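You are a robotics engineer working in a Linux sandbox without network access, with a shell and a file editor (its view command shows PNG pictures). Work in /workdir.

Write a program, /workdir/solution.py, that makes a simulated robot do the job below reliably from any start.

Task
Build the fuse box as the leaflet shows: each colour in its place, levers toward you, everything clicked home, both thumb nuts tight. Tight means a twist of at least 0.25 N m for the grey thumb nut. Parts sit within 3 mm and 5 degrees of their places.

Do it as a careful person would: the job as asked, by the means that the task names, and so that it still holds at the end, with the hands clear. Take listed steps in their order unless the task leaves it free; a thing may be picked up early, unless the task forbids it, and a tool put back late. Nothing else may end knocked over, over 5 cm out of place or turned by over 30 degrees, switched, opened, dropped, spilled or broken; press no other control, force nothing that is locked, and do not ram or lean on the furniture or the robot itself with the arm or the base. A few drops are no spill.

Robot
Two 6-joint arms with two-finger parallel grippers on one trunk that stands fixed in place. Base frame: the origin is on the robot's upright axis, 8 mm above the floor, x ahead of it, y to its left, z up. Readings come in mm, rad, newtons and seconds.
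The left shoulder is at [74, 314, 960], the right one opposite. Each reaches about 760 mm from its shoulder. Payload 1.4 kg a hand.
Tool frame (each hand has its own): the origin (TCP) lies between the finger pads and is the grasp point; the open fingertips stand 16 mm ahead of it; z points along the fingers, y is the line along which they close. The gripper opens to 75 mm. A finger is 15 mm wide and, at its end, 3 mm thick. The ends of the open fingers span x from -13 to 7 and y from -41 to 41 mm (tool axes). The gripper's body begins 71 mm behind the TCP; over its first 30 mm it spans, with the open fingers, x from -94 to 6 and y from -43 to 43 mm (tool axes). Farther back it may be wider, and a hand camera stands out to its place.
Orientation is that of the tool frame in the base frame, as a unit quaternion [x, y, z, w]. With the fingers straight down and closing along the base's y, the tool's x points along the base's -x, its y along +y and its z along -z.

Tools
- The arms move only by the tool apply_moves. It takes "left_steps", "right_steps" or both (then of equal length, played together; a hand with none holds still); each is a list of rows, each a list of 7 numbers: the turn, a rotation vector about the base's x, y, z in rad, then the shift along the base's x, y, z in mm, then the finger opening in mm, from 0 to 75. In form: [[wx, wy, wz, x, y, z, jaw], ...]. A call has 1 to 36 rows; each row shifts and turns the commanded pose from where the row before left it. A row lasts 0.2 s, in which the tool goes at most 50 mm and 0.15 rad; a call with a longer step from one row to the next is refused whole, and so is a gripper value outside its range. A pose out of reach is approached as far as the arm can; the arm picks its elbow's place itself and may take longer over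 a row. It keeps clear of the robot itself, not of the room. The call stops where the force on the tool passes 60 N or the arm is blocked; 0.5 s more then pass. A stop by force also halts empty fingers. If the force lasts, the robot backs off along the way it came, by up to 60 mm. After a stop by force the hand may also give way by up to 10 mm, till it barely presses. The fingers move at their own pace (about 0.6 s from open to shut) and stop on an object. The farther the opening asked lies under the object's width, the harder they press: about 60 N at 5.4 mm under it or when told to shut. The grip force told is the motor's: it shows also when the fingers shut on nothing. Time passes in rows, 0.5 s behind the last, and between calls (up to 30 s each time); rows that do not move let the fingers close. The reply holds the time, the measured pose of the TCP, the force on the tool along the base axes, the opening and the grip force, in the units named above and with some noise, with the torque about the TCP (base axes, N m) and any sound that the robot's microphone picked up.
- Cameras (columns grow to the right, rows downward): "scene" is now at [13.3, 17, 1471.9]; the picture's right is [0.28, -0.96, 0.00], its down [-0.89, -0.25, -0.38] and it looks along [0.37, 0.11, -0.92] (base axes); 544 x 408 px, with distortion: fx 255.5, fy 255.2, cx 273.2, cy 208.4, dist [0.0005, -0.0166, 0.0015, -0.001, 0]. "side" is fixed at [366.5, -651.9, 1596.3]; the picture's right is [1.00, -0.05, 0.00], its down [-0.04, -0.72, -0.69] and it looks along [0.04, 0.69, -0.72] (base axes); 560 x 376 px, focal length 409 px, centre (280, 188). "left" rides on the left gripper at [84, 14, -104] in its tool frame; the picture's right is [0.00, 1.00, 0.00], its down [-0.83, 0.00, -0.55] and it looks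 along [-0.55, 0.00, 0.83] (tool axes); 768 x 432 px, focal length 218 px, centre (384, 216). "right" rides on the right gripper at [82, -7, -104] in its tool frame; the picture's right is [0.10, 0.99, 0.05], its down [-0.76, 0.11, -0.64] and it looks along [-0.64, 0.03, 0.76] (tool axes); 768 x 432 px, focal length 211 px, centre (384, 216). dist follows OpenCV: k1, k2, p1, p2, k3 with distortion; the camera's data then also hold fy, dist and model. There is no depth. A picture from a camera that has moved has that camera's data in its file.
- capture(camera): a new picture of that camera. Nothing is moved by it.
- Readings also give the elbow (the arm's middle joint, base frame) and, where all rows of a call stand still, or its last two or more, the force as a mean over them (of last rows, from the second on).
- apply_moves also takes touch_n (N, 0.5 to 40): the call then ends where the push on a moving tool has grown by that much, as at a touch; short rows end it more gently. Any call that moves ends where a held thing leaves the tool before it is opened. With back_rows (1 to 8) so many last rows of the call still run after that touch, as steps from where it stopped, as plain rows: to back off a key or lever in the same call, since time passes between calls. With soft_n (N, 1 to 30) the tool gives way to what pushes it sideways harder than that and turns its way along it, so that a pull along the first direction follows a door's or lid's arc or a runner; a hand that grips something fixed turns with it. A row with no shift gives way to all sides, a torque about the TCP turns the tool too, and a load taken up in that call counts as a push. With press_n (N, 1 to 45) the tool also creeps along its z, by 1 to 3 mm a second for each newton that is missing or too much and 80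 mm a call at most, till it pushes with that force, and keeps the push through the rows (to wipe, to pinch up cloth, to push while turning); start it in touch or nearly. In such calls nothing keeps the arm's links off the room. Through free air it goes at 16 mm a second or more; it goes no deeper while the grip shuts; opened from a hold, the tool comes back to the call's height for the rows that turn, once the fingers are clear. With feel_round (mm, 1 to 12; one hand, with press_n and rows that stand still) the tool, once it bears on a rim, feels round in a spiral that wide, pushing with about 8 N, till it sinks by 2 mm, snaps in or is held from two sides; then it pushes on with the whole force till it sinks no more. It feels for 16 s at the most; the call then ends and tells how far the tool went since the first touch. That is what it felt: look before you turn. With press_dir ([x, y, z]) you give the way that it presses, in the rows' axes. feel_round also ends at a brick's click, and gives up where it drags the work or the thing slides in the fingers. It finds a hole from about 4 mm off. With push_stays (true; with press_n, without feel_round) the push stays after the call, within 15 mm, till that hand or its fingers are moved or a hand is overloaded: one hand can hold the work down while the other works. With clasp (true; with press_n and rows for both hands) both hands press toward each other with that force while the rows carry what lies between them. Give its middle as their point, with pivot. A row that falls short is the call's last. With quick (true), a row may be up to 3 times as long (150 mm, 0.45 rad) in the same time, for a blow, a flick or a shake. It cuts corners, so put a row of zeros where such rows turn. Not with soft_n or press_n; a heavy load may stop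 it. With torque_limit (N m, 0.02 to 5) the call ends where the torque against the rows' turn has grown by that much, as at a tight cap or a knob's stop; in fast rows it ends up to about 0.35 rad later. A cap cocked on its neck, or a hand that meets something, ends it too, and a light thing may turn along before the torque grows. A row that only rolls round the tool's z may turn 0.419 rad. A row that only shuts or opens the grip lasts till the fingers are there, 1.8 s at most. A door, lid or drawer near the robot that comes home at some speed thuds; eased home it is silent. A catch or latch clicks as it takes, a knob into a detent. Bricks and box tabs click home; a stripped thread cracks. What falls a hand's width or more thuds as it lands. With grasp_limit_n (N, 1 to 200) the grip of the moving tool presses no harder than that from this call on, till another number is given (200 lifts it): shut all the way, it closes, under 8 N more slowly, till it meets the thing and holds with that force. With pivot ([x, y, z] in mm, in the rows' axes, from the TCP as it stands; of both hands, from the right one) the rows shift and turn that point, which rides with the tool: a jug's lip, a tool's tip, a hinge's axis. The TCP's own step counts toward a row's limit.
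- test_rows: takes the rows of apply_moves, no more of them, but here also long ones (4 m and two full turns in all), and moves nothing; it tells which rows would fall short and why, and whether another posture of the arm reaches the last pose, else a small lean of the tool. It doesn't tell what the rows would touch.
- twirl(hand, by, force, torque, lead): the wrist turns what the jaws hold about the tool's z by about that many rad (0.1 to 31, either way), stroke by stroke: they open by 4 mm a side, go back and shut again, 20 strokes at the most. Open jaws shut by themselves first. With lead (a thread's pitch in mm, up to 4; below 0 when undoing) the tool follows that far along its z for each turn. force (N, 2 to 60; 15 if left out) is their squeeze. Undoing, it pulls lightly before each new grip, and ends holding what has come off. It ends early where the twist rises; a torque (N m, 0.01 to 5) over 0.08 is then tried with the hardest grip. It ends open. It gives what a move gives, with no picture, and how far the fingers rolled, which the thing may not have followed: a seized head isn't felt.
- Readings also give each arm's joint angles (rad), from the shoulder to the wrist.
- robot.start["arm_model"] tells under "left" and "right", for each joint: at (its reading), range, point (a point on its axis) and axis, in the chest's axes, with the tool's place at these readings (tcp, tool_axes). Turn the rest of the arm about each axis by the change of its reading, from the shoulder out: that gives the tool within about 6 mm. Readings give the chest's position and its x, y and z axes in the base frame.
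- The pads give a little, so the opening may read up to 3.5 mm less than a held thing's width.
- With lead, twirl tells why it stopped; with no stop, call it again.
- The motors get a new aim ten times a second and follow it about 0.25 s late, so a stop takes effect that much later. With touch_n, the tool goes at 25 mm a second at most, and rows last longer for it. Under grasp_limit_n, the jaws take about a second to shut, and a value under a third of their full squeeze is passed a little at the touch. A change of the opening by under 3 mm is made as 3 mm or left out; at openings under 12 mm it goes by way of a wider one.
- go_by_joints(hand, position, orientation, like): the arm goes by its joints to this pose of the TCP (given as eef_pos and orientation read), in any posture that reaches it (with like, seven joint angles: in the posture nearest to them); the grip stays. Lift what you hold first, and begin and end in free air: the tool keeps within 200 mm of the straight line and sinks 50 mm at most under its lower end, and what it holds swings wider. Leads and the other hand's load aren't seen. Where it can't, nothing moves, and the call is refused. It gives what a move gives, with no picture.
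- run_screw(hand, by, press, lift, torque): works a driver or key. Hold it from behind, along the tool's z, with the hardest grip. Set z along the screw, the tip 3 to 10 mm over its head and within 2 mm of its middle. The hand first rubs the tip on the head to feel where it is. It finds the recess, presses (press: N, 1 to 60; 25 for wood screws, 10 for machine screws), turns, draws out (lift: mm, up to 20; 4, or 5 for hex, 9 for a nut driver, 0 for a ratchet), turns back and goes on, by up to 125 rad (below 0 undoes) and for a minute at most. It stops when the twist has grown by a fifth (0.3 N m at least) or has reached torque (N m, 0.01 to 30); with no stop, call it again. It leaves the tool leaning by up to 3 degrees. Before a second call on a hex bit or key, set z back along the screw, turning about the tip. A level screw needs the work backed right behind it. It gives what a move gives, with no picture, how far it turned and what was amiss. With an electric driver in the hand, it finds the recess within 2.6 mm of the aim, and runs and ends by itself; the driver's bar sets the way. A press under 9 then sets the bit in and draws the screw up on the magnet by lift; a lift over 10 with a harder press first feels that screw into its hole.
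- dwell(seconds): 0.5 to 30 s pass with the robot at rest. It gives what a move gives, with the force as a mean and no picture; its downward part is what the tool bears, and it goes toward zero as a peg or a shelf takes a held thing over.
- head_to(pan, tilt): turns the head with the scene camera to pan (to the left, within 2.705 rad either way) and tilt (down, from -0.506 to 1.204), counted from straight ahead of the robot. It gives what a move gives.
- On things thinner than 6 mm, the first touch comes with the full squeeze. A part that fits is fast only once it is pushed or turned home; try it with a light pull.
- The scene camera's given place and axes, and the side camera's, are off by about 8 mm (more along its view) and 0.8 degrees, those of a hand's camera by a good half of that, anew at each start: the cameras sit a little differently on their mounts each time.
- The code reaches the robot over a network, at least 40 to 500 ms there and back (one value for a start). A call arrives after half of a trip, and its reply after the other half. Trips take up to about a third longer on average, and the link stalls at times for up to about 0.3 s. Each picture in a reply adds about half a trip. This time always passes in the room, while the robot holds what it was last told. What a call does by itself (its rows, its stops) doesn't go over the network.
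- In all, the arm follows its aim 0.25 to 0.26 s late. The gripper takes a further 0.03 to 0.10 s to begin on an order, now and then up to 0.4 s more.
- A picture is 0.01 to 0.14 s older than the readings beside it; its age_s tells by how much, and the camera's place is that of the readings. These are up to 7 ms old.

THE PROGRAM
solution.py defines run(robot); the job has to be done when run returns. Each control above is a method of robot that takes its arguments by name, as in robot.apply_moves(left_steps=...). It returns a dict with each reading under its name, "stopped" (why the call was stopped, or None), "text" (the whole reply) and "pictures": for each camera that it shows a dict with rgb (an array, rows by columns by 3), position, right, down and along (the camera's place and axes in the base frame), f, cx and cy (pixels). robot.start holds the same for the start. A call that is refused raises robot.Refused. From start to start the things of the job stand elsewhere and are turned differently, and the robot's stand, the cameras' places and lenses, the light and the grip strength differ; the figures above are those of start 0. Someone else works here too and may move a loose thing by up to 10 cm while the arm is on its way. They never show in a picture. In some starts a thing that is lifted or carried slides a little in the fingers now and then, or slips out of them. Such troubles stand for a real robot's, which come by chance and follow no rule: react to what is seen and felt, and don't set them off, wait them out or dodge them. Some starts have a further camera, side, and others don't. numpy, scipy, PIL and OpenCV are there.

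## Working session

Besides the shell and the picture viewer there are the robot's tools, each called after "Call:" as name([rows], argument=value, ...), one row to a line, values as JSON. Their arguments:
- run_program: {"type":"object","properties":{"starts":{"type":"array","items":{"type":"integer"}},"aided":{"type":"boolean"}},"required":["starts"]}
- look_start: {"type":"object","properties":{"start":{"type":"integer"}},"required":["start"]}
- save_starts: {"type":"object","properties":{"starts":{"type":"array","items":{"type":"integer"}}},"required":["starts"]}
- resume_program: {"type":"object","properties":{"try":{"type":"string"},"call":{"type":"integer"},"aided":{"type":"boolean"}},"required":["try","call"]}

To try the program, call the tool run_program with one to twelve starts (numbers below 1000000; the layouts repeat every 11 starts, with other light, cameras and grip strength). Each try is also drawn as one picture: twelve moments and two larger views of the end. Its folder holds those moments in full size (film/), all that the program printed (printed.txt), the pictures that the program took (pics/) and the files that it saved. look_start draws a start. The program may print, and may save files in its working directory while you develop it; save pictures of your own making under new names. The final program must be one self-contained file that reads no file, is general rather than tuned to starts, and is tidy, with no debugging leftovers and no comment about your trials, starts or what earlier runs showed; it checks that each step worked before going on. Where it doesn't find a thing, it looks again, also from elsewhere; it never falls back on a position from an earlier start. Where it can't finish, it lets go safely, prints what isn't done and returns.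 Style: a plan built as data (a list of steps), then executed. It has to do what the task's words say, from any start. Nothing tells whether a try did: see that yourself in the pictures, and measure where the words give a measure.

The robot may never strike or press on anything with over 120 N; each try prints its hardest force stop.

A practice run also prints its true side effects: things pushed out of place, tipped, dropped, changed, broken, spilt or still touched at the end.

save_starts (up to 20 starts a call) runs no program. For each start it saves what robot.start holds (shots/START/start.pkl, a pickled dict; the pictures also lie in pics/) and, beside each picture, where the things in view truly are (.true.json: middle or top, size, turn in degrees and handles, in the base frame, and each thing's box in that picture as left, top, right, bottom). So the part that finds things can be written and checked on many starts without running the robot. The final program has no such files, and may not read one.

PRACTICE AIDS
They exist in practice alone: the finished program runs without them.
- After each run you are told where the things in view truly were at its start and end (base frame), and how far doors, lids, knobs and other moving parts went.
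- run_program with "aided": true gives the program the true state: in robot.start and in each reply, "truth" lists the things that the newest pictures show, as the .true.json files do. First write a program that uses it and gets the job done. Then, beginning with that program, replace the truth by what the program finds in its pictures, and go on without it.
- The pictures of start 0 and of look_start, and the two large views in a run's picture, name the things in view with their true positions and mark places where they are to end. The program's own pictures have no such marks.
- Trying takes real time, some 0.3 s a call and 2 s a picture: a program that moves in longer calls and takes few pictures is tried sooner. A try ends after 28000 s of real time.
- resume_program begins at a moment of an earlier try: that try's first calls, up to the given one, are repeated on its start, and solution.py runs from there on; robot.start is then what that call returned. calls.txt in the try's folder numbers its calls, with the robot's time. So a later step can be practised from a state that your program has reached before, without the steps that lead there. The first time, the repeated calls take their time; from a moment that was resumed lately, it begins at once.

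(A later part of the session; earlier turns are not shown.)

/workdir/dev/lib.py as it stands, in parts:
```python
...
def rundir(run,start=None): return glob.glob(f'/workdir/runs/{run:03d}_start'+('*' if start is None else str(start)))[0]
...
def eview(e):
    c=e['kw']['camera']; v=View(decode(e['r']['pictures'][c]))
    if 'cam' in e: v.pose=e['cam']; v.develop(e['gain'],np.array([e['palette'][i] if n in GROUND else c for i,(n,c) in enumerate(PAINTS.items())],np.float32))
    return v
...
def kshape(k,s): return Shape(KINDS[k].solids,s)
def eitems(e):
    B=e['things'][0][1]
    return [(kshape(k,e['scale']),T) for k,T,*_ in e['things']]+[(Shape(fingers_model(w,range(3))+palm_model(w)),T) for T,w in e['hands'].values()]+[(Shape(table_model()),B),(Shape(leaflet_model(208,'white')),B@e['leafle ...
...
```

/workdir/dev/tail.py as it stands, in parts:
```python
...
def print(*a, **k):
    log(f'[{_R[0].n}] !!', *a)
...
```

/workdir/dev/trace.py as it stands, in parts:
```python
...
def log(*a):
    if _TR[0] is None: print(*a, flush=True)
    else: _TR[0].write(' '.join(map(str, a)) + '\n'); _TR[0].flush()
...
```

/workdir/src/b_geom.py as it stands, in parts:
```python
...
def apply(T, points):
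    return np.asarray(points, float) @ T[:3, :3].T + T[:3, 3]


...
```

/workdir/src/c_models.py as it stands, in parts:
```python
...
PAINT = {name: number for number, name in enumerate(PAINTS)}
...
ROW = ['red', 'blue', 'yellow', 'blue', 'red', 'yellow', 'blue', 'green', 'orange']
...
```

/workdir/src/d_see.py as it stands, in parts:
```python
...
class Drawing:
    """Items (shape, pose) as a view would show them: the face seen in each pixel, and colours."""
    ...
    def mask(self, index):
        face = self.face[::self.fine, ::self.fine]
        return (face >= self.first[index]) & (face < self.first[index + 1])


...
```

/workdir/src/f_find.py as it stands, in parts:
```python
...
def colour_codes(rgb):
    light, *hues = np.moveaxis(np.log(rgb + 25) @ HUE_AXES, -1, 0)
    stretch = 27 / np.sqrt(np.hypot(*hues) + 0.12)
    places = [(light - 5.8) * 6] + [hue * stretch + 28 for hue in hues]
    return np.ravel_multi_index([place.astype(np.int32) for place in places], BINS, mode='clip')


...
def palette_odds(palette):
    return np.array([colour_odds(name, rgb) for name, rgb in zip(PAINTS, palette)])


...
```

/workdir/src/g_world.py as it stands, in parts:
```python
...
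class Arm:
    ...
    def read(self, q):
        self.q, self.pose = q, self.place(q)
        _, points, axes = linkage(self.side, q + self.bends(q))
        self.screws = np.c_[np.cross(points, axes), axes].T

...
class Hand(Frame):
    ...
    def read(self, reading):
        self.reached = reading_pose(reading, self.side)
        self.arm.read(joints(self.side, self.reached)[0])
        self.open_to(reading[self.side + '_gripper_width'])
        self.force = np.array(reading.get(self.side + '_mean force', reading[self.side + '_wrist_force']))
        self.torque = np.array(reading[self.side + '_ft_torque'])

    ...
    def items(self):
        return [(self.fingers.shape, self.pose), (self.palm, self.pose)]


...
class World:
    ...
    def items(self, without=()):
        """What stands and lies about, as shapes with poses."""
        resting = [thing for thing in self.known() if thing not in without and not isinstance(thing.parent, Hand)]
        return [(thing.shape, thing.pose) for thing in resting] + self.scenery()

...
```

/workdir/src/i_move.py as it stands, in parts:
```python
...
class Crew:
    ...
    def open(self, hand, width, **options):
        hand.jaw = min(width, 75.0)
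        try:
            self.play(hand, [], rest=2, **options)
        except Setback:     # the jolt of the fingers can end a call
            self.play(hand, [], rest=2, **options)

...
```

```bash
cd /workdir && cat src/g_world.py
```

```text
# --------------------------------------------------------------------------------------------
# What is where: one Kalman filter over the arms' errors and the poses of all things
# --------------------------------------------------------------------------------------------

STATES = 1 + 2 * 13 + 6 * 27        # the kit's scale, the arms' errors, and the frames' poses


def spread(mm, degrees, level=1.0):
    """Six standard deviations.  A small `level` is for a thing that stays flat on what bears it."""
    return np.array([mm, mm, mm * level, degrees * DEG * level, degrees * DEG * level, degrees * DEG])


class Frame:
    """An uncertain pose, kept relative to whatever carries it."""

    def __init__(self, slot, parent=None, rel=None):
        self.slot, self.parent, self.rel = slot, parent, rel

    @property
    def pose(self):
        return self.parent.pose @ self.rel if self.parent else self.rel

    def motion(self):
        """How each state moves this frame."""
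        J = self.parent.motion() if self.parent else np.zeros((6, STATES))
        J[:, self.slot] += screws(self.pose)
        return J

    def correct(self, change):
        if self.rel is not None:
            self.rel = self.rel @ twist(change[self.slot])


class Thing(Frame):
    """A frame with a shape.  `shown` edge points were looked for last, and the share `support` found."""

    def __init__(self, slot, kind, shape):
        super().__init__(slot)
        self.kind, self.shape, self.shown, self.support = kind, shape, 0, 0.0
        self.last_place = self.grasp = self.hold = self.grip_width = None
        self.doubts = np.zeros(1)       # the log odds of each look-alike of its pose

    @property
    def centre(self):
        return apply(self.pose, self.shape.middle)

    @property
    def seen(self):
        return self.shown >= 12 and self.support >= 0.16


class Arm:
    """An arm whose joints truly stand off their readings, by an offset and by sagging.  Stretched out, it may fall short."""

    def __init__(self, slot, side):
        self.slot, self.side = slot, side
        self.errors = np.r_[np.zeros(6), 0, 0.08, 0, 0.32, 0.15, 0, 0] * DEG
        self.q = self.pose = self.screws = None

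    def bends(self, q):
        return self.errors[:6] + self.errors[6:12] * torques(self.side, q)

    @staticmethod
    def stretch(q):
        return np.exp(-(2 * max(q[2], 0.5) - 1) ** 2)

    def shortfall(self, stretch):
        return shift(-self.errors[12] * stretch, 0, 0)

    def place(self, q):
        return self.shortfall(self.stretch(q)) @ linkage(self.side, q + self.bends(q))[0]

    def read(self, q):
        self.q, self.pose = q, self.place(q)
        _, points, axes = linkage(self.side, q + self.bends(q))
        self.screws = np.c_[np.cross(points, axes), axes].T

    def motion(self):
        J = np.zeros((6, STATES))
        J[:, self.slot] = np.c_[self.screws, self.screws * torques(self.side, self.q), -self.stretch(self.q) * np.eye(6)[0]]
        return J

    def correct(self, change):
        self.errors = self.errors + change[self.slot]
        self.read(self.q)


class Hand(Frame):
    """The true tool frame of an arm, with its camera and its fingers."""

    def __init__(self, world, side, start):
        super().__init__(world.claim(), Arm(world.claim(13), side), np.eye(4))
        self.side, self.arm, self.width = side, self.parent, None
        self.mount = inv(reading_pose(start, side)) @ View(start['pictures'][side]).told
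        self.camera = Frame(world.claim(), self, self.mount)
        self.fingers = Thing(world.claim(), 'fingers', None)
        self.fingers.parent, self.fingers.rel = self, np.eye(4)
        self.gain, self.palette = np.ones(3, np.float32), np.array(list(PAINTS.values()), np.float32)
        self.read(start)
        self.looked_from, self.aim, self.jaw = self.arm.q, self.reached, 75.0

    def read(self, reading):
        self.reached = reading_pose(reading, self.side)
        self.arm.read(joints(self.side, self.reached)[0])
        self.open_to(reading[self.side + '_gripper_width'])
        self.force = np.array(reading.get(self.side + '_mean force', reading[self.side + '_wrist_force']))
        self.torque = np.array(reading[self.side + '_ft_torque'])

    def open_to(self, width):
        if self.width is None or abs(width - self.width) > 0.05:
            self.width = width
            self.fingers.shape, self.palm = Shape(fingers_model(width, range(3))), Shape(palm_model(width))

    def reach(self, T):
        """The joint readings that put the tool truly at these poses, and the margin of reach."""
        arm, q = self.arm, self.arm.q
        if T.ndim > 2:
            return joints(self.side, arm.shortfall(-1) @ T, arm.bends(STRETCHED))
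        for _ in range(4):
            q, margin = joints(self.side, arm.shortfall(-arm.stretch(q)) @ T @ inv(self.rel), arm.bends(q))
        return q, margin

    def items(self):
        return [(self.fingers.shape, self.pose), (self.palm, self.pose)]


def reading_pose(reading, side):
    return pose(Rotation.from_quat(reading[side + '_orientation']).as_matrix(), reading[side + '_eef_pos'])


def remember(objects):
    """A function that sets the objects' attributes back to what they are now."""
    saved = [(each, dict(vars(each))) for each in objects]

    def recall():
        for each, attributes in saved:
            vars(each).update(attributes)

    return recall


class World:
    def __init__(self, start):
        self.scale, self.cov, self.claimed = 1.0, np.zeros((STATES, STATES)), 1
        self.hands = {side: Hand(self, side, start) for side in SIDES}
        self.chance = np.random.default_rng(0)
        self.table, self.trunk = Shape(table_model()), Shape(trunk_model())
        self.leaflet, self.leaflet_rel = Shape(leaflet_model(230, 'unknown')), shift(-45, 238, TABLE_Z)
        self.things = [Thing(self.claim(), name, Shape(kind.solids))
                       for name, kind in KINDS.items() for _ in range(kind.count)]
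        self.board, self.base, *self.parts = self.things
        self.strayed = []       # parts that have been lost from sight and not yet been looked for

    def claim(self, count=6):
        self.claimed += count
        return slice(self.claimed - count, self.claimed)

    def doubt(self):
        """Keeps the estimates, but trusts them no more than at first."""
        deviations = np.zeros(STATES)
        deviations[0] = 0.03
        for hand in self.hands.values():
            deviations[hand.arm.slot] = *np.radians([2, 1, 1, 2.5, 2, 2.5, 0, 0.04, 0.08, 0.1, 0.3, 0]), 5
            deviations[hand.camera.slot] = spread(3.5, 0.5)
        for thing in self.known():
            deviations[thing.slot] = spread(0.5, 0.3)
        deviations[self.board.slot] = spread(20, 3) * [1, 1, 0.6, 0, 0, 1]
        deviations[self.base.slot] = spread(1.5, 1, 0.05)
        self.cov = np.diag(deviations ** 2)

    def known(self):
        return [thing for thing in self.things if thing.rel is not None]

    def kit_shapes(self):
        return [self.base.shape, self.board.shape, self.table]

    def scenery(self):
        return [(self.trunk, np.eye(4)), (self.table, self.board.pose), (self.leaflet, self.board.pose @ self.leaflet_rel)]

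    def held_by(self, hand):
        return next((part for part in self.known() if part.parent is hand), None)

    def items(self, without=()):
        """What stands and lies about, as shapes with poses."""
        resting = [thing for thing in self.known() if thing not in without and not isinstance(thing.parent, Hand)]
        return [(thing.shape, thing.pose) for thing in resting] + self.scenery()

    def moving_items(self):
        held = [part for part in self.known() if isinstance(part.parent, Hand)]
        return [(part.shape, part.pose) for part in held] + [item for hand in self.hands.values() for item in hand.items()]

    def relief(self, without=(), extra=()):
        return Relief([*self.items(without), *extra], self.board.pose @ turn('z', rotvec(self.base.rel)[2] / DEG))

    def unknown(self, height):
        """An item that stands for parts, up to this height, whose places are not known."""
        return Shape([block(600, 330, (0, height), 'unknown')]), self.board.pose

    def ground(self, points):
        """The height of the board or table under points, and whether they are over the open table."""
        x, y, _ = apply(inv(self.board.pose), points).T / self.scale
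        on_board = (abs(x) < BOARD_X) & (y > BOARD_Y[0]) & (y < BOARD_Y[1])
        level = self.board.pose[2, 3] + np.where(on_board, BOARD_Z * self.scale, TABLE_Z)
        return level, (x > -620) & (x < 560) & (points[..., 0] > 200) & (y < np.where(abs(x + 45) < 245, 255, 330))

    def put(self, thing, T, parent, deviations, about=None):
        """Gives a thing a new pose and carrier."""
        thing.parent, thing.rel = parent, inv(parent.pose) @ T if parent else T
        self.strayed = [part for part in self.strayed if part is not thing]
        self.cov[thing.slot] = self.cov[:, thing.slot] = 0
        self.loosen(thing, deviations, about)

    def lose(self, thing):
        thing.last_place = thing.centre
        self.strayed.append(thing)
        thing.parent = thing.rel = None
        self.cov[thing.slot] = self.cov[:, thing.slot] = 0

    def loosen(self, frame, deviations, about=None):
        """Allows for a motion along and about the axes of `about` (by default upright, at its centre)."""
        A = screws(inv(frame.pose) @ (shift(frame.centre) if about is None else about)) * deviations
        self.cov[frame.slot, frame.slot] += A @ A.T

    def fade(self, frame, usual, keep, play, about=None):
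        """Keeps only a share of what is known of how a frame stands off its usual pose, within its play."""
        frame.rel = nudge(usual, keep * gap(usual, frame.rel))
        self.cov[frame.slot] *= keep
        self.cov[:, frame.slot] *= keep
        self.loosen(frame, play * np.sqrt(1 - keep ** 2), about)

    def relative_motion(self, frame, other):
        return screws(inv(frame.pose)) @ (frame.motion() - other.motion())

    def frames(self):
        return [frame for hand in self.hands.values() for frame in (hand.arm, hand, hand.camera)] + self.things

    def correct(self, change):
        for frame in self.frames():
            frame.correct(change)
        if change[0]:
            self.scale *= np.exp(change[0])
            for thing in self.things:
                thing.shape = Shape(KINDS[thing.kind].solids, self.scale)

    def fix_scale(self):
        self.cov -= np.outer(self.cov[0], self.cov[0]) / self.cov[0, 0]
        self.cov[0] = self.cov[:, 0] = 0

    def enter(self, hand, view):
        """Puts the hand where it took the view.  What is unexplained of its pose fades as it moves."""
        hand.arm.read(joints(hand.side, view.told @ inv(hand.mount))[0])
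        for each in self.hands.values():
            keep = 0.95 * np.exp(-np.linalg.norm(each.arm.q - each.looked_from) / 0.6)
            self.fade(each, np.eye(4), keep, spread(0.6, 0.2), each.pose @ shift(WRIST))
            each.looked_from = each.arm.q
        view.pose = hand.camera.pose

    def assume(self, hand, thing, T):
        """Shifts the estimates so that the hand's camera has the thing about where T appears now."""
        J = self.relative_motion(thing, hand.camera)
        S = J @ self.cov @ J.T + np.diag(spread(3, 3, 5) ** 2)
        self.correct(self.cov @ J.T @ np.linalg.solve(S, gap(np.eye(4), inv(thing.pose) @ T)))

    def take_bearings(self, hand, view):
        """Corrects a hand by the board alone, if it is much farther off than was to be expected."""
        edges = Edges(Drawing(view, self.items() + self.moving_items()), 0, 3)
        if len(edges.points) > 100 and edges.trust.max(1).mean() < 0.2:
            self.loosen(hand, spread(3, 0.6), hand.pose @ shift(WRIST))
            self.observe(hand, view, self.things[1:])

    def catch_up(self, view, thing):
        """Follows a thing that has slid with all that it carries, on what bears it or between the fingers."""
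        group = [each for each in self.known() if thing in (each, each.parent)]
        others = [item for item in self.items(group) + self.moving_items() if item[0] is not thing.shape]
        shape = Shape([(*apply(inv(thing.pose) @ each.pose, np.array(rings)), paint)
                       for each in group for *rings, paint in each.shape.solids])
        if isinstance(thing.parent, Hand):
            slide = min(10, 0.25 * thing.shape.radius)
            about, steps = thing.parent.pose @ shift(PAD_MIDDLE), np.array([slide, 0, slide, 0, 25 * DEG, 0])
        else:
            about, steps = shift(thing.centre), np.array([16, 16, 0, 0, 0, 14 / thing.shape.radius])

        def edges(T, reach):
            item = shape, T
            return Edges(Drawing(view, [item] + others, view.window([item], 8)), 0, reach)

        def fitted(T, rounds):
            for size, reach in rounds:
                found = edges(T, reach)
                if len(found.points) < 20:
                    return T, 0.0, 0
                T = T @ twist(found.likeliest(T, (screws(inv(T) @ about) * steps * size)[:, steps > 0]))
            A, found = screws(inv(T) @ about) * spread(1.2, 1.2), edges(T, 3)
            return T, adjust([[found]], [T], np.zeros(6), A @ A.T)[2][0], len(found.points)

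        near, stayed, before = fitted(thing.pose, [(0.12, 4)])
        far, slid, after = fitted(thing.pose, [(1, 28), (0.3, 10)])
        better = slid > max(1.15 * stayed + 0.02, 0.22) and slid * after > 1.1 * stayed * before + (shape.radius / 25) ** 2
        if better and max(apart(near, far)) > 1.5:
            thing.rel = inv(thing.parent.pose) @ far
            self.loosen(thing, steps * 0.15, about)

    def calibrate(self, hand, view):
        """Observes while the arm may be far off: tries the fit from several guesses, and keeps the best if it is good."""
        J, fits = self.relative_motion(self.board, hand.camera), []
        ways = self.cov @ J.T @ np.linalg.inv(np.linalg.cholesky(J @ self.cov @ J.T)).T
        count = int(np.clip(2 * np.linalg.norm(J[:3] @ ways) - 5, 0, 20))
        view.own = self.moving_items()
        undo = remember([self, view, *self.frames()])
        for guess in np.vstack([np.zeros(6), self.chance.normal(size=(count, 6)) * 1.3]):
            self.observe(hand, view, start=ways @ guess)
            found, sought = np.sum([(thing.support * thing.shown, thing.shown + 20) for thing in self.known()], axis=0)
            fits.append((found / sought, remember([self, view, *self.frames()])))
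            if found > 0.45 * sought:
                return
            undo()
        max(fits + [(0.2, undo)], key=lambda fit: fit[0])[1]()

    def observe(self, hand, view, ignored=(), start=0.0):
        """Fits all that the view shows to its edges, from a `start`ing change on, and corrects the estimates by that."""
        moved, things = np.zeros(STATES) + start, [hand.fingers] + self.known()
        self.correct(moved)
        others = [(hand.palm, hand.pose)] + self.scenery()
        others += [item for other in self.hands.values() if other is not hand for item in other.items()]
        for limit in (12, 10, 8, 6, 4, 3):
            view.pose, others[0] = hand.camera.pose, (hand.palm, hand.pose)
            drawing = Drawing(view, [(thing.shape, thing.pose) for thing in things] + others)
            sights = {thing: self._sight(hand, thing, drawing, i, limit) for i, thing in enumerate(things)}
            used = [thing for thing in things if thing.shown >= 12 and thing not in ignored]
            while used:
                J = np.vstack([sights[thing][0] for thing in used])
                S = J @ self.cov @ J.T + np.diag(np.tile(spread(0.2, 0.15) ** 2, len(used)))
                x, information, support = adjust([[sights[t][1]] for t in used], [t.pose for t in used], -J @ moved, S)
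                for thing, share in zip(used, support):
                    thing.support = share
                if all(thing.seen for thing in used) or abs(x).max() > 8:
                    break
                used = [thing for thing in used if thing.seen]
            if not used:
                self.correct(-moved)
                break
            change = self.cov @ J.T @ np.linalg.solve(S, x + J @ moved) - moved
            self.correct(change)
            moved += change
            if abs(x.reshape(-1, 6) * [1, 1, 1, 50, 50, 50]).max() < 1.2:
                break
        if used:
            gain = J.T @ information @ np.linalg.solve(np.eye(len(S)) + S @ information, J)
            self.cov = self.cov - self.cov @ (gain + gain.T) / 2 @ self.cov
        view.pose, view.own = hand.camera.pose, self.moving_items()

    def _sight(self, hand, thing, drawing, index, limit):
        """How the states move a thing in the picture, and its edges, sought as far off as it may be."""
        J = self.relative_motion(thing, hand.camera)
        eye = apply(inv(thing.pose), drawing.view.pose[:3, 3])
        if thing is not hand.fingers:
            J[:3, 0] = eye
        variance = np.diag(J @ self.cov @ J.T)
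        doubt = np.sqrt(variance[:3].max() + variance[3:].max() * min(thing.shape.radius, 150) ** 2)
        edges = Edges(drawing, index, int(np.clip(2 + 2.5 * doubt * drawing.view.f / np.linalg.norm(eye), 3, limit)))
        thing.shown, thing.support = len(edges.points), 0.0
        return J, edges
```

```bash
cd /workdir && grep -n "def breaker_model" -A22 src/c_models.py; grep -n "^PAINTS" -A12 src/*.py | cut -c1-170; grep -n "^ROW" src/*.py; grep -n "def note_slide" -A12 src/h_plan.py; grep -n "^def relook" -A14 dev/*.py | cut -c1-200; grep -n "^def rehold" -A14 dev/*.py | cut -c1-200; ./q "
L=pickle.load(open('/tmp/L120.pkl','rb'))
show(L,[cap(L,n)['n'] for n in (529,537,549,559,573,588,609,622,624,636,640,751)],win=(184,0,584,260),s=1,mode='over',cols=3)
print([(e['n'],extra_text(e['r'])[:50]) for e in L if extra_text(e['r'])])
"
```

```text
72:def breaker_model(colour, lever_top):
73-    return housing(8.35, colour, None if colour == 'orange' else 0) + [
74-        decal(6.3, (-16.3, -2), 64, 'black'), block(5.4, (-15, -9), (64, lever_top), colour)]
75-
76-
77-def switch_model():
78-    return housing(17, 'black', PITCH / 2) + [
79-        decal(6.3, (-16.3, -2), 64, 'black'), block(5.4, (-15, -9), (64, 71.3), 'black'),
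80-        block((9.4, 15.2), (-15, -6.5), (64, 66), 'yellow')]
81-
82-
83-def busbar_model(colour):
84-    teeth = [block((x - 2.8, x + 2.8), 0.7, (-7.7, 0), 'copper') for x in np.arange(-4, 5) * PITCH]
85-    return [block(78.1, 2.8, (0, 11), colour)] + teeth
86-
87-
88-def earth_model():
89-    screws = [drum(x, 0, 2.6, (14.8, 16.3), 'zinc', 8) for x in np.arange(-4, 5) * SCREW_PITCH]
90-    return [block(53.1, 5.6, (0, 10.7), 'fir'), block(48.3, 3.9, (10.7, 14.8), 'bronze')] + screws
91-
92-
93-def grommet_model():
94-    flanges = [block(17.1, (k * 2.6, k * 5.6), (0, 16.2), 'black') for k in (-1, 1)]
src/c_models.py:7:PAINTS = dict(
src/c_models.py-8-    unknown=(130, 130, 130), white=(214, 214, 212), table=(104, 126, 107), wood=(182, 161, 131),
src/c_models.py-9-    oak=(125, 92, 66), mat=(58, 60, 64), steel=(172, 175, 183), grey=(162, 165, 171),
src/c_models.py-10-    slate=(122, 126, 132), ink=(75, 74, 72), black=(56, 57, 58), hand=(65, 64, 62),
src/c_models.py-11-    brass=(185, 162, 90), copper=(165, 105, 70), brown=(114, 78, 63), red=(180, 76, 78),
src/c_models.py-12-    blue=(80, 112, 178), yellow=(210, 180, 72), green=(78, 132, 84), orange=(218, 130, 76),
src/c_models.py-13-    fir=(54, 101, 56), bronze=(138, 105, 46), zinc=(165, 166, 170), hole=(22, 22, 22))
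src/c_models.py-14-PAINT = {name: number for number, name in enumerate(PAINTS)}
src/c_models.py-15-FICKLE = [PAINT[name] for name in ('brass', 'steel', 'bronze', 'zinc', 'hole')]      # their colours tell nothing
src/c_models.py-16-
src/c_models.py-17-ROW = ['red', 'blue', 'yellow', 'blue', 'red', 'yellow', 'blue', 'green', 'orange']
src/c_models.py-18-PITCH, SCREW_PITCH = 17.4, 10.65        # of the devices on the rail, and of the screws on the earth bar
src/c_models.py-19-BOARD_X, BOARD_Y, BOARD_Z, TABLE_Z = 415.2, (-106, 202.2), -2.8, -11.1
src/c_models.py:17:ROW = ['red', 'blue', 'yellow', 'blue', 'red', 'yellow', 'blue', 'green', 'orange']
171:def note_slide(part):
172-    """Tells whether a part sits in the fingers otherwise than planned, and if so, plans with it as it sits."""
173-    distance, angle = apart(inv(part.rel) @ shift(PAD_MIDDLE), part.hold @ shift(PAD_MIDDLE))
174-    if slid := distance > 4 or angle > 7:
175-        part.hold = inv(part.rel)
176-    return slid
177-
178-
179-def flat_pose(world, part):
180-    """A part's pose, set exactly on the ground, if it is seen to lie there on its broadest face."""
181-    T, size = part.pose, part.shape.high - part.shape.low
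182-    normal = T[:3, size.argmin()] * np.sign(T[2, size.argmin()])
183-    centre = np.r_[part.centre[:2], world.ground(part.centre)[0] + size.min() / 2]
dev/lib.py:154:def relook(run,st,a,b,F=None,out=None):
dev/lib.py-155-    """replays the captures after checkpoint a"""
dev/lib.py-156-    F=F or ck(run,st,a); W=F.world
dev/lib.py-157-    class R:
dev/lib.py-158-        def capture(s,camera): return dict(pictures={camera:decode(s.e['r']['pictures'][camera])})
dev/lib.py-159-    F.robot=R()
dev/lib.py-160-    for e in loadlog(run,st):
dev/lib.py-161-        if not a<e['n']<=b: continue
dev/lib.py-162-        if e['name']!='capture':
dev/lib.py-163-            for h in F.hands: h.read(e['r'])
dev/lib.py-164-        else:
dev/lib.py-165-            F.robot.e=e; h=W.hands[e['kw']['camera']]; t=time.time(); F.look(h)
dev/lib.py-166-            print(e['n'],h.side[0],'board %d %.2f->%.2f base %.2f->%.2f'%(W.board.shown,e['things'][0][3],W.board.support,e['things'][1][3],W.base.support),'short %.1f'%h.arm.errors[12]
dev/lib.py-167-    return F
dev/lib.py-168-def scene(run,st,n,L=None):
dev/lib.py:188:def rehold(run,st,a,b,kind,name,L=None):
dev/lib.py-189-    """replays captures from checkpoint a on as examinations of a held part"""
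dev/lib.py-190-    F=ck(run,st,a); W=F.world; p=[p for p in W.parts if p.kind==kind and isinstance(p.parent,Hand)][0]
dev/lib.py-191-    class R:
dev/lib.py-192-        def capture(s,camera): return dict(pictures={camera:decode(s.e['r']['pictures'][camera])})
dev/lib.py-193-    F.robot=R()
dev/lib.py-194-    for e in L or loadlog(run,st):
dev/lib.py-195-        if not a<=e['n']<=b: continue
dev/lib.py-196-        if e['name']!='capture':
dev/lib.py-197-            for h in F.hands: h.read(e['r'])
dev/lib.py-198-        else:
dev/lib.py-199-            F.robot.e=e; h=W.hands[e['kw']['camera']]; t=time.time(); m=''
dev/lib.py-200-            try: F.examine(h,p)
dev/lib.py-201-            except Setback as s: m=str(s)
dev/lib.py-202-            T=p.pose; print(e['n'],h.side[0],p.centre.round(),'y%.0f t%.0f'%(np.degrees(np.arctan(T[1,0]/T[0,0])),np.degrees(np.arccos(T[2,2]))),p.shown,'%.2f'%p.support,[(t['centre'],t
[(487, 'heard: snap'), (506, 'stopped in row 6 (left hand): the held thing left '), (527, 'stopped in row 6 (left hand): the held thing left '), (558, 'heard: thud'), (1080, 'stopped in row 5 (right hand): the held thing left')]
```

View /workdir/v/a.png

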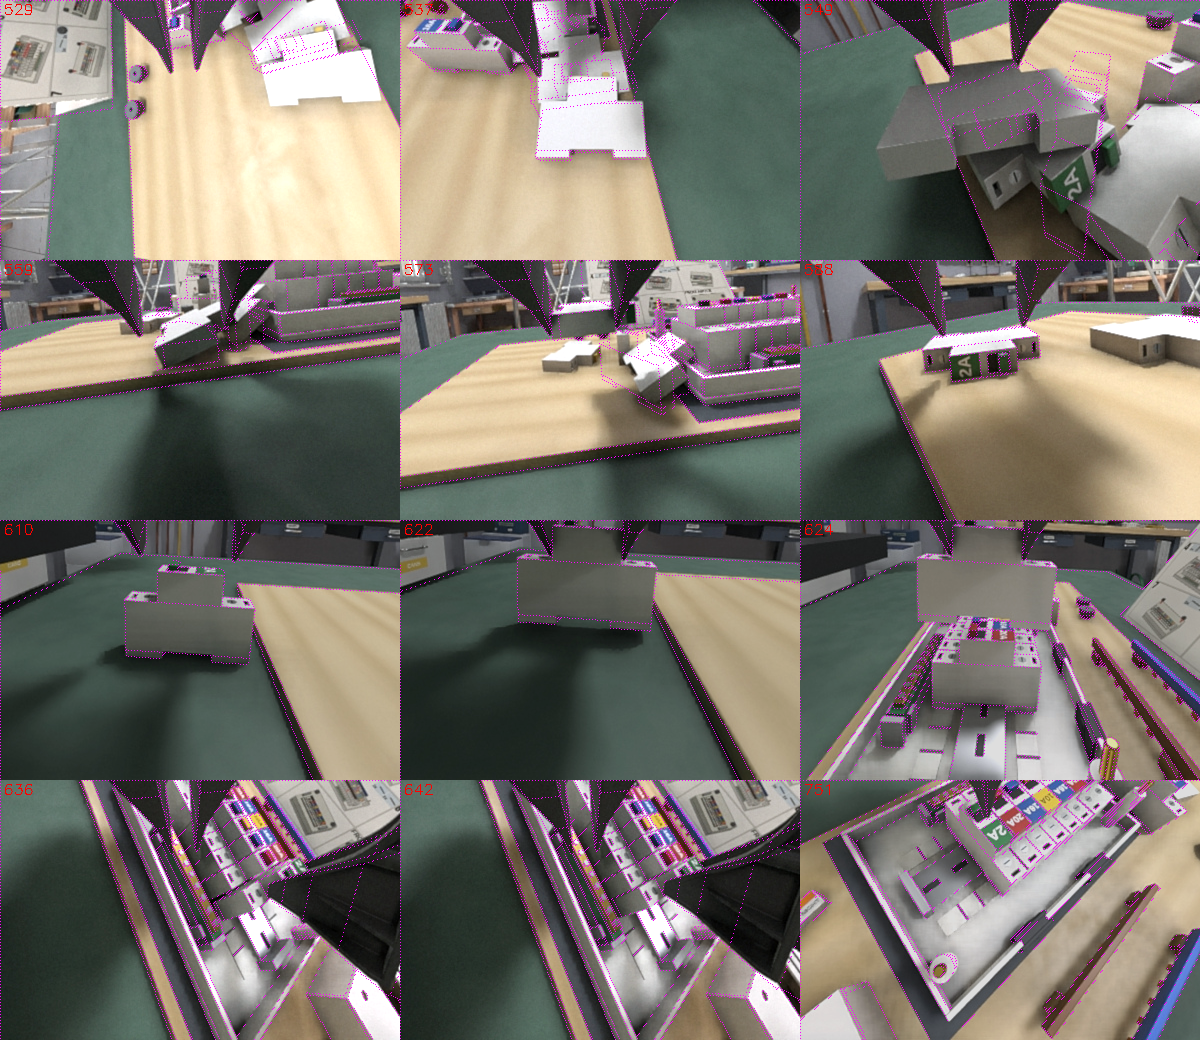

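```bash
cd /workdir && grep -n "\.grasp\b" src/h_plan.py | cut -c1-160; grep -n "^def first_move" -A22 src/h_plan.py; grep -n "^def housing" -A14 src/c_models.py; grep -n "def mask" -A5 src/d_see.py
cat > dev/labeltest.py <<'EOF'
import sys; exec(open('/workdir/dev/lib.py').read())
COL=sorted(set(ROW)); NAMES=dict(red='twenty',blue='sixteen',yellow='ten amp',green='two amp',orange='night')
out=[]
for arg in sys.argv[2:]:
    run,st=map(int,arg.split('_')); k=0
    for f in sorted(glob.glob(rundir(run,st)+'/log[0-9]*.pkl'))[:5]:
        for e in pickle.load(open(f,'rb')):
            if 'things' not in e or e['n']<45: continue
            k+=1
            if k%5 and not (st==120 and e['n']>525 and e['n']<780): continue
            v=None
            for i,(kind,T,n,u,h) in enumerate(e['things']):
                if kind not in ROW or n<25: continue
                c=apply(T,kshape(kind,e['scale']).middle)
                tt=[(np.linalg.norm(t['centre']-c),t['name']) for t in e['r'].get('truth',[]) if 'amp' in t['name'] or 'night' in t['name']]
                d,name=min(tt,default=(999,''))
                true=next((c_ for c_,nm in NAMES.items() if name.startswith(nm)),None)
                votes=None
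                if u>=0.12 and np.linalg.norm(c-e['cam'][:3,3])<330:
                    if v is None:
                        v=eview(e); D=Drawing(v,eitems(e),fine=1); code=colour_codes(v.rgb); odds=palette_odds(tuple(map(tuple,v.palette))); paint=D.paint[D.face]
                        tab=odds[[PAINT[x] for x in COL+['white','black','wood','table']]].max(1)
                    codes=code[D.mask(i)&(paint==PAINT[kind])]
                    o=tab[:,codes]
                    votes=np.bincount(np.where(o.max(0)>1.5,o.argmax(0),9),minlength=10) if len(codes) else np.zeros(10,int)
                out.append((arg,e['n'],kind,true,d,n,u,votes,h,i))
pickle.dump(out,open(sys.argv[1],'wb'))
EOF
export OMP_NUM_THREADS=1; (timeout 170 python3 dev/labeltest.py /tmp/lt1.pkl 33_120 33_109 33_110 33_111 32_99 32_100 31_87 31_90 & timeout 170 python3 dev/labeltest.py /tmp/lt2.pkl 33_113 33_115 33_108 32_96 32_102 32_103 31_91 31_93; wait)
```

```text
246:            self.held = self.hands.index(part.parent), part.grasp
248:            self.poses[part.grasp] = part.hold
508:def first_move(world, part, loose, goal=None, shunned=()):
509-    """The cost of bringing a part, and what to move first, by which leg: it may pay to clear loose neighbours away."""
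510-    def plan(without):
511-        leg = Route(world, part, goal, shunned, without).next_leg()
512-        return leg.cost if leg else np.inf, part, leg
513-
514-    own, loose = plan([]), [other for other in loose if other is not part]
515-    extent = 2.5 * part.shape.radius + (150 if own[0] < 2 * Route.PASS else 330)
516-    near = [other for other in loose if np.linalg.norm(other.centre - part.centre) + other.shape.radius < extent]
517-    if not near or own[0] < 2 * Route.LAY or (free := plan(near)[0]) + Route.LAY + 3 >= own[0]:
518-        return own
519-    for other in sorted(near, key=lambda other: -other.shape.radius):
520-        if plan([each for each in near if each is not other])[0] < free + 2:
521-            near.remove(other)
522-    ways = [first_move(world, other, loose) for other in near]
523-    if not ways or (total := free + sum(Route.LAY + way[0] for way in ways)) >= own[0]:
524-        return own
525-    return total, *min(ways, key=lambda way: way[0])[1:]
526-
527-
528-def facing(side, point):
529-    """The tool at a point, fingers down, camera toward the arm's root."""
530-    x, y, _ = np.asarray(point) - ROOT[side]
61:def housing(half, colour, pocket):
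62-    """The body that all devices on the rail share; `pocket` is where the busbars' teeth go in."""
63-    solids = [block(half, 43.5, (5.2, 42.6), 'white'), block(half, 21.6, (42.6, 64), 'white'),
64-              decal(half, (3, 21.6), 64, colour), block(half, (21.6, 21.66), (56.4, 64), colour)]
65-    for k in (-1, 1):
66-        solids.append(block(half, (k * 17.3, k * 43.5), (0, 5.2), 'white'))
67-        if pocket is not None:
68-            solids.append(decal((pocket - 3.8, pocket + 3.8), (k * 37.6, k * 40.7), 42.6, 'black'))
69-    return solids
70-
71-
72-def breaker_model(colour, lever_top):
73-    return housing(8.35, colour, None if colour == 'orange' else 0) + [
74-        decal(6.3, (-16.3, -2), 64, 'black'), block(5.4, (-15, -9), (64, lever_top), colour)]
75-
109:    def mask(self, index):
110-        face = self.face[::self.fine, ::self.fine]
111-        return (face >= self.first[index]) & (face < self.first[index + 1])
112-
113-
114-def sample(image, pixels):
```

```bash
cd /workdir && python3 -c "
import pickle,numpy as np
O=pickle.load(open('/tmp/lt1.pkl','rb'))+pickle.load(open('/tmp/lt2.pkl','rb'))
COL=['blue','green','orange','red','yellow']
print(len(O),sum(o[7] is not None for o in O))
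for a,n,k,t,d,sh,u,v,h,i in O:
    if v is None: continue
    own=v[COL.index(k)]; w=v[:5].copy(); w[COL.index(k)]=0
    if w.max()>=12 and w.max()>1.5*own and w.max()>0.2*v.sum(): print(a,n,k,'true',t,round(d),sh,round(u,2),v.tolist(),COL[w.argmax()],h)
" | awk '{ if ($1=="33_120" && c++>14) next; print }' | cut -c1-120 | head -70
python3 -c "
import pickle,numpy as np
O=pickle.load(open('/tmp/lt1.pkl','rb'))+pickle.load(open('/tmp/lt2.pkl','rb'))
for lo,hi in ((25,50),(50,80),(80,120),(120,999)):
    good=np.array([o[6] for o in O if lo<=o[5]<hi and o[4]<16 and o[2]==o[3] and not o[8]]); bad=np.array([o[6] for o in O if lo<=o[5]<hi and o[0]=='33_120' and 525<o[1]<780 and (o[4]>24 or o[2]!=o[3]) and not o[8]])
    print(lo,len(good),(good<0.16).mean().round(3),(good<0.1).mean().round(3),len(bad),(bad<0.16).mean().round(3),(bad<0.1).mean().round(3))
"; sed -n 228,262p src/h_plan.py
```

```text
5332 4481
33_120 575 yellow true green 6 116 0.46 [0, 123, 0, 0, 0, 3, 0, 11, 19, 21] green left
33_120 585 yellow true green 7 135 0.53 [0, 116, 0, 0, 0, 8, 0, 6, 28, 32] green None
33_120 588 yellow true green 7 266 0.55 [0, 563, 0, 0, 0, 105, 3, 38, 144, 97] green None
33_120 590 yellow true green 7 258 0.55 [0, 569, 0, 0, 0, 106, 13, 41, 155, 98] green None
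33_120 593 yellow true green 6 218 0.44 [0, 538, 0, 0, 0, 121, 4, 50, 143, 153] green None
33_120 597 yellow true green 7 218 0.4 [0, 684, 0, 0, 0, 108, 2, 9, 178, 35] green left
33_120 599 yellow true green 7 223 0.5 [0, 415, 0, 0, 0, 56, 0, 0, 30, 518] green left
33_120 606 yellow true green 7 156 0.33 [0, 272, 0, 0, 0, 21, 0, 0, 75, 260] green None
33_120 610 yellow true green 6 241 0.41 [0, 157, 0, 0, 0, 11, 2, 0, 67, 49] green None
33_120 614 yellow true green 6 249 0.41 [0, 153, 0, 0, 0, 25, 3, 0, 50, 51] green None
33_120 617 yellow true green 6 235 0.36 [0, 30, 0, 0, 0, 1, 12, 0, 70, 25] green None
33_120 636 yellow true green 8 130 0.35 [0, 91, 0, 0, 0, 13, 1, 0, 45, 84] green right
33_120 637 yellow true green 9 233 0.33 [0, 28, 0, 0, 0, 14, 18, 0, 50, 21] green right
33_120 642 yellow true green 9 99 0.35 [0, 89, 0, 0, 0, 22, 3, 1, 36, 63] green right
33_120 652 yellow true green 9 79 0.41 [0, 90, 0, 0, 0, 20, 1, 0, 46, 57] green right
31_87 243 red true red 11 234 0.34 [0, 0, 125, 64, 0, 17, 0, 13, 0, 144] orange left
31_87 435 red true red 10 225 0.35 [0, 0, 126, 61, 0, 46, 0, 0, 0, 197] orange None
33_108 268 red true red 8 196 0.36 [0, 0, 141, 48, 0, 50, 0, 1, 0, 306] orange None
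33_108 477 red true red 6 218 0.41 [0, 0, 375, 111, 0, 164, 0, 1, 0, 1170] orange None
33_108 518 red true red 5 212 0.48 [0, 0, 484, 129, 0, 158, 0, 3, 0, 1332] orange None
33_108 686 orange true orange 5 69 0.25 [0, 0, 146, 0, 235, 18, 0, 3, 0, 108] yellow None
31_93 1246 green true blue 11 103 0.14 [225, 91, 0, 0, 0, 48, 90, 0, 68, 320] blue None
25 519 0.091 0.039 12 0.917 0.833
50 609 0.02 0.011 11 1.0 0.818
80 489 0.022 0.006 9 0.778 0.778
120 931 0.018 0.009 47 0.596 0.596


class Route:
    """Finds the next leg for a part toward a goal, or with none, into a hand.

    A hold is a hand and a grasp; costs are arrays over all holds."""
    LAY, PASS = 6.0, 14.0

    def __init__(self, world, part, goal=None, shunned=(), without=()):
        self.world, self.part, self.goal, self.kind = world, part, goal, KINDS[part.kind]
        self.grasps, self.hands = grasps_of(part.kind, world.scale), list(world.hands.values())
        self.relief, self.poses = world.relief([part, *without]), self.grasps.poses.copy()
        self.taking = self.grasps.costs + np.zeros((2, 1))
        for hand, grasp in shunned:
            self.taking[self.hands.index(hand)] += 4 * np.exp(-self.unlike(self.poses[grasp]) / 15)
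        flat = flat_pose(world, part)
        self.held, self.flat, self.place = None, flat is not None, part.pose if flat is None else flat
        if part.parent in self.hands:
            self.held = self.hands.index(part.parent), part.grasp
            note_slide(part)
            self.poses[part.grasp] = part.hold

    def unlike(self, G):
        return np.linalg.norm((self.poses - G)[:, :3] * [30, 30, 30, 1], axis=(1, 2))

    def at(self, T, relief, skew=None):
        """The cost of each hold when the part has this pose."""
        cost, some = np.full((2, len(self.poses)), np.inf), self.grasps.open_at(T)
        tools, openings = T @ self.poses, self.grasps.openings
        if skew is not None:
            tools, openings = self.grasps.askew(T, skew)
            tools, some = off_ground(self.world, tools, openings), some & ((self.grasps.skews != '') | (skew == 0))
        if self.held:
            own = tools[self.held[1]]
            some[self.held[1]] = own[2, 2] < -0.1 and abs(own[2, 1]) < 0.45
```

```bash
cd /workdir && ./q "
L=pickle.load(open('/tmp/L120.pkl','rb'))
calls(L,544,559,'ten amp')
for n in (535,537,545,547,557):
    e=cap(L,n); print(n,[(k,apply(T,kshape(k,e['scale']).middle).round().astype(int).tolist(),int(np.degrees(np.arccos(T[2,2]))),s,round(float(u),2)) for k,T,s,u,h in e['things'] if k in ROW and T[1,3]>140])
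show(L,[539,541,543,545,547,549],win=(134,0,634,300),s=1,mode='over',cols=3)
" | cut -c1-330
```

```text
544 l 8 [70.3, 73.1, 41.4]  -> [542.5, 218.8, 942.1] F [-5, 2, -1] w 14.7 
545 cap l [422, 268, 767] y-94 t70 [746, 787] [499, 43, 792] y-87 t0 [757, 827] base 0.34
546 l 17 [-123.6, 31.7, -150.4]  -> [419.4, 251.4, 790.3] F [0, 1, 2] w 53.7 
547 cap l [422, 268, 767] y-94 t70 [746, 787] [499, 43, 792] y-87 t0 [757, 827] base 0.26
548 l 29 [-2.4, 8.8, 24.4]  -> [415.0, 259.4, 814.4] F [3, -1, -3] w 43.2 
549 cap l [405, 237, 797] y-152 t96 [780, 814] [499, 43, 792] y-87 t0 [757, 827] base 0.31
550 l 28 [57.2, -30.2, 72.4]  -> [470.9, 227.5, 887.4] F [1, 1, 0] w 43.2 
551 cap l [470, 262, 887] y62 t129 [835, 939] [499, 43, 792] y-87 t0 [757, 827] base 0.48
552 l 28 [-5.9, -39.3, 5.0]  -> [465.3, 191.7, 892.4] F [-5, 1, 0] w 43.2 
553 cap l [456, 165, 885] y-85 t115 [853, 918] [499, 43, 792] y-87 t0 [757, 827] base 0.22
554 l 16 [-121.1, 86.5, 24.8]  -> [347.1, 274.2, 916.3] F [2, -2, -2] w 43.2 
555 cap l [321, 282, 899] y106 t89 [861, 937] [499, 43, 792] y-87 t0 [757, 827] base 0.50
556 l 21 [191.0, -38.2, 24.7]  -> [535.7, 237.7, 941.6] F [-5, 1, -2] w 43.2 
557 cap l [545, 267, 936] y48 t123 [898, 973] [499, 43, 792] y-87 t0 [757, 827] base 0.30
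558 l 25 [-157.4, -12.7, -152.1]  -> [379.6, 225.2, 790.2] F [0, 0, 2] w 57.2 heard: thud
559 cap l [547, 271, 756] y0 t90 [747, 764] [499, 43, 792] y-87 t0 [757, 827] base 0.51
535 [('blue', [546, 194, 782], 0, 115, 0.4), ('green', [421, 251, 781], 0, 169, 0.04), ('orange', [439, 202, 780], 0, 151, 0.02)]
537 [('blue', [546, 194, 782], 0, 173, 0.46), ('yellow', [415, 267, 759], 85, 135, 0.37), ('green', [421, 251, 781], 0, 180, 0.05), ('orange', [439, 202, 780], 0, 149, 0.03)]
545 [('blue', [546, 194, 782], 0, 153, 0.38), ('yellow', [415, 266, 759], 84, 109, 0.33), ('orange', [439, 202, 780], 0, 151, 0.04)]
547 [('blue', [546, 194, 782], 0, 119, 0.42), ('yellow', [415, 266, 759], 84, 275, 0.14), ('green', [459, 165, 758], 90, 25, 0.03), ('orange', [439, 202, 781], 0, 63, 0.05)]
557 [('blue', [546, 194, 782], 0, 157, 0.0), ('green', [459, 164, 759], 90, 55, 0.07), ('orange', [439, 202, 781], 0, 134, 0.04)]
```

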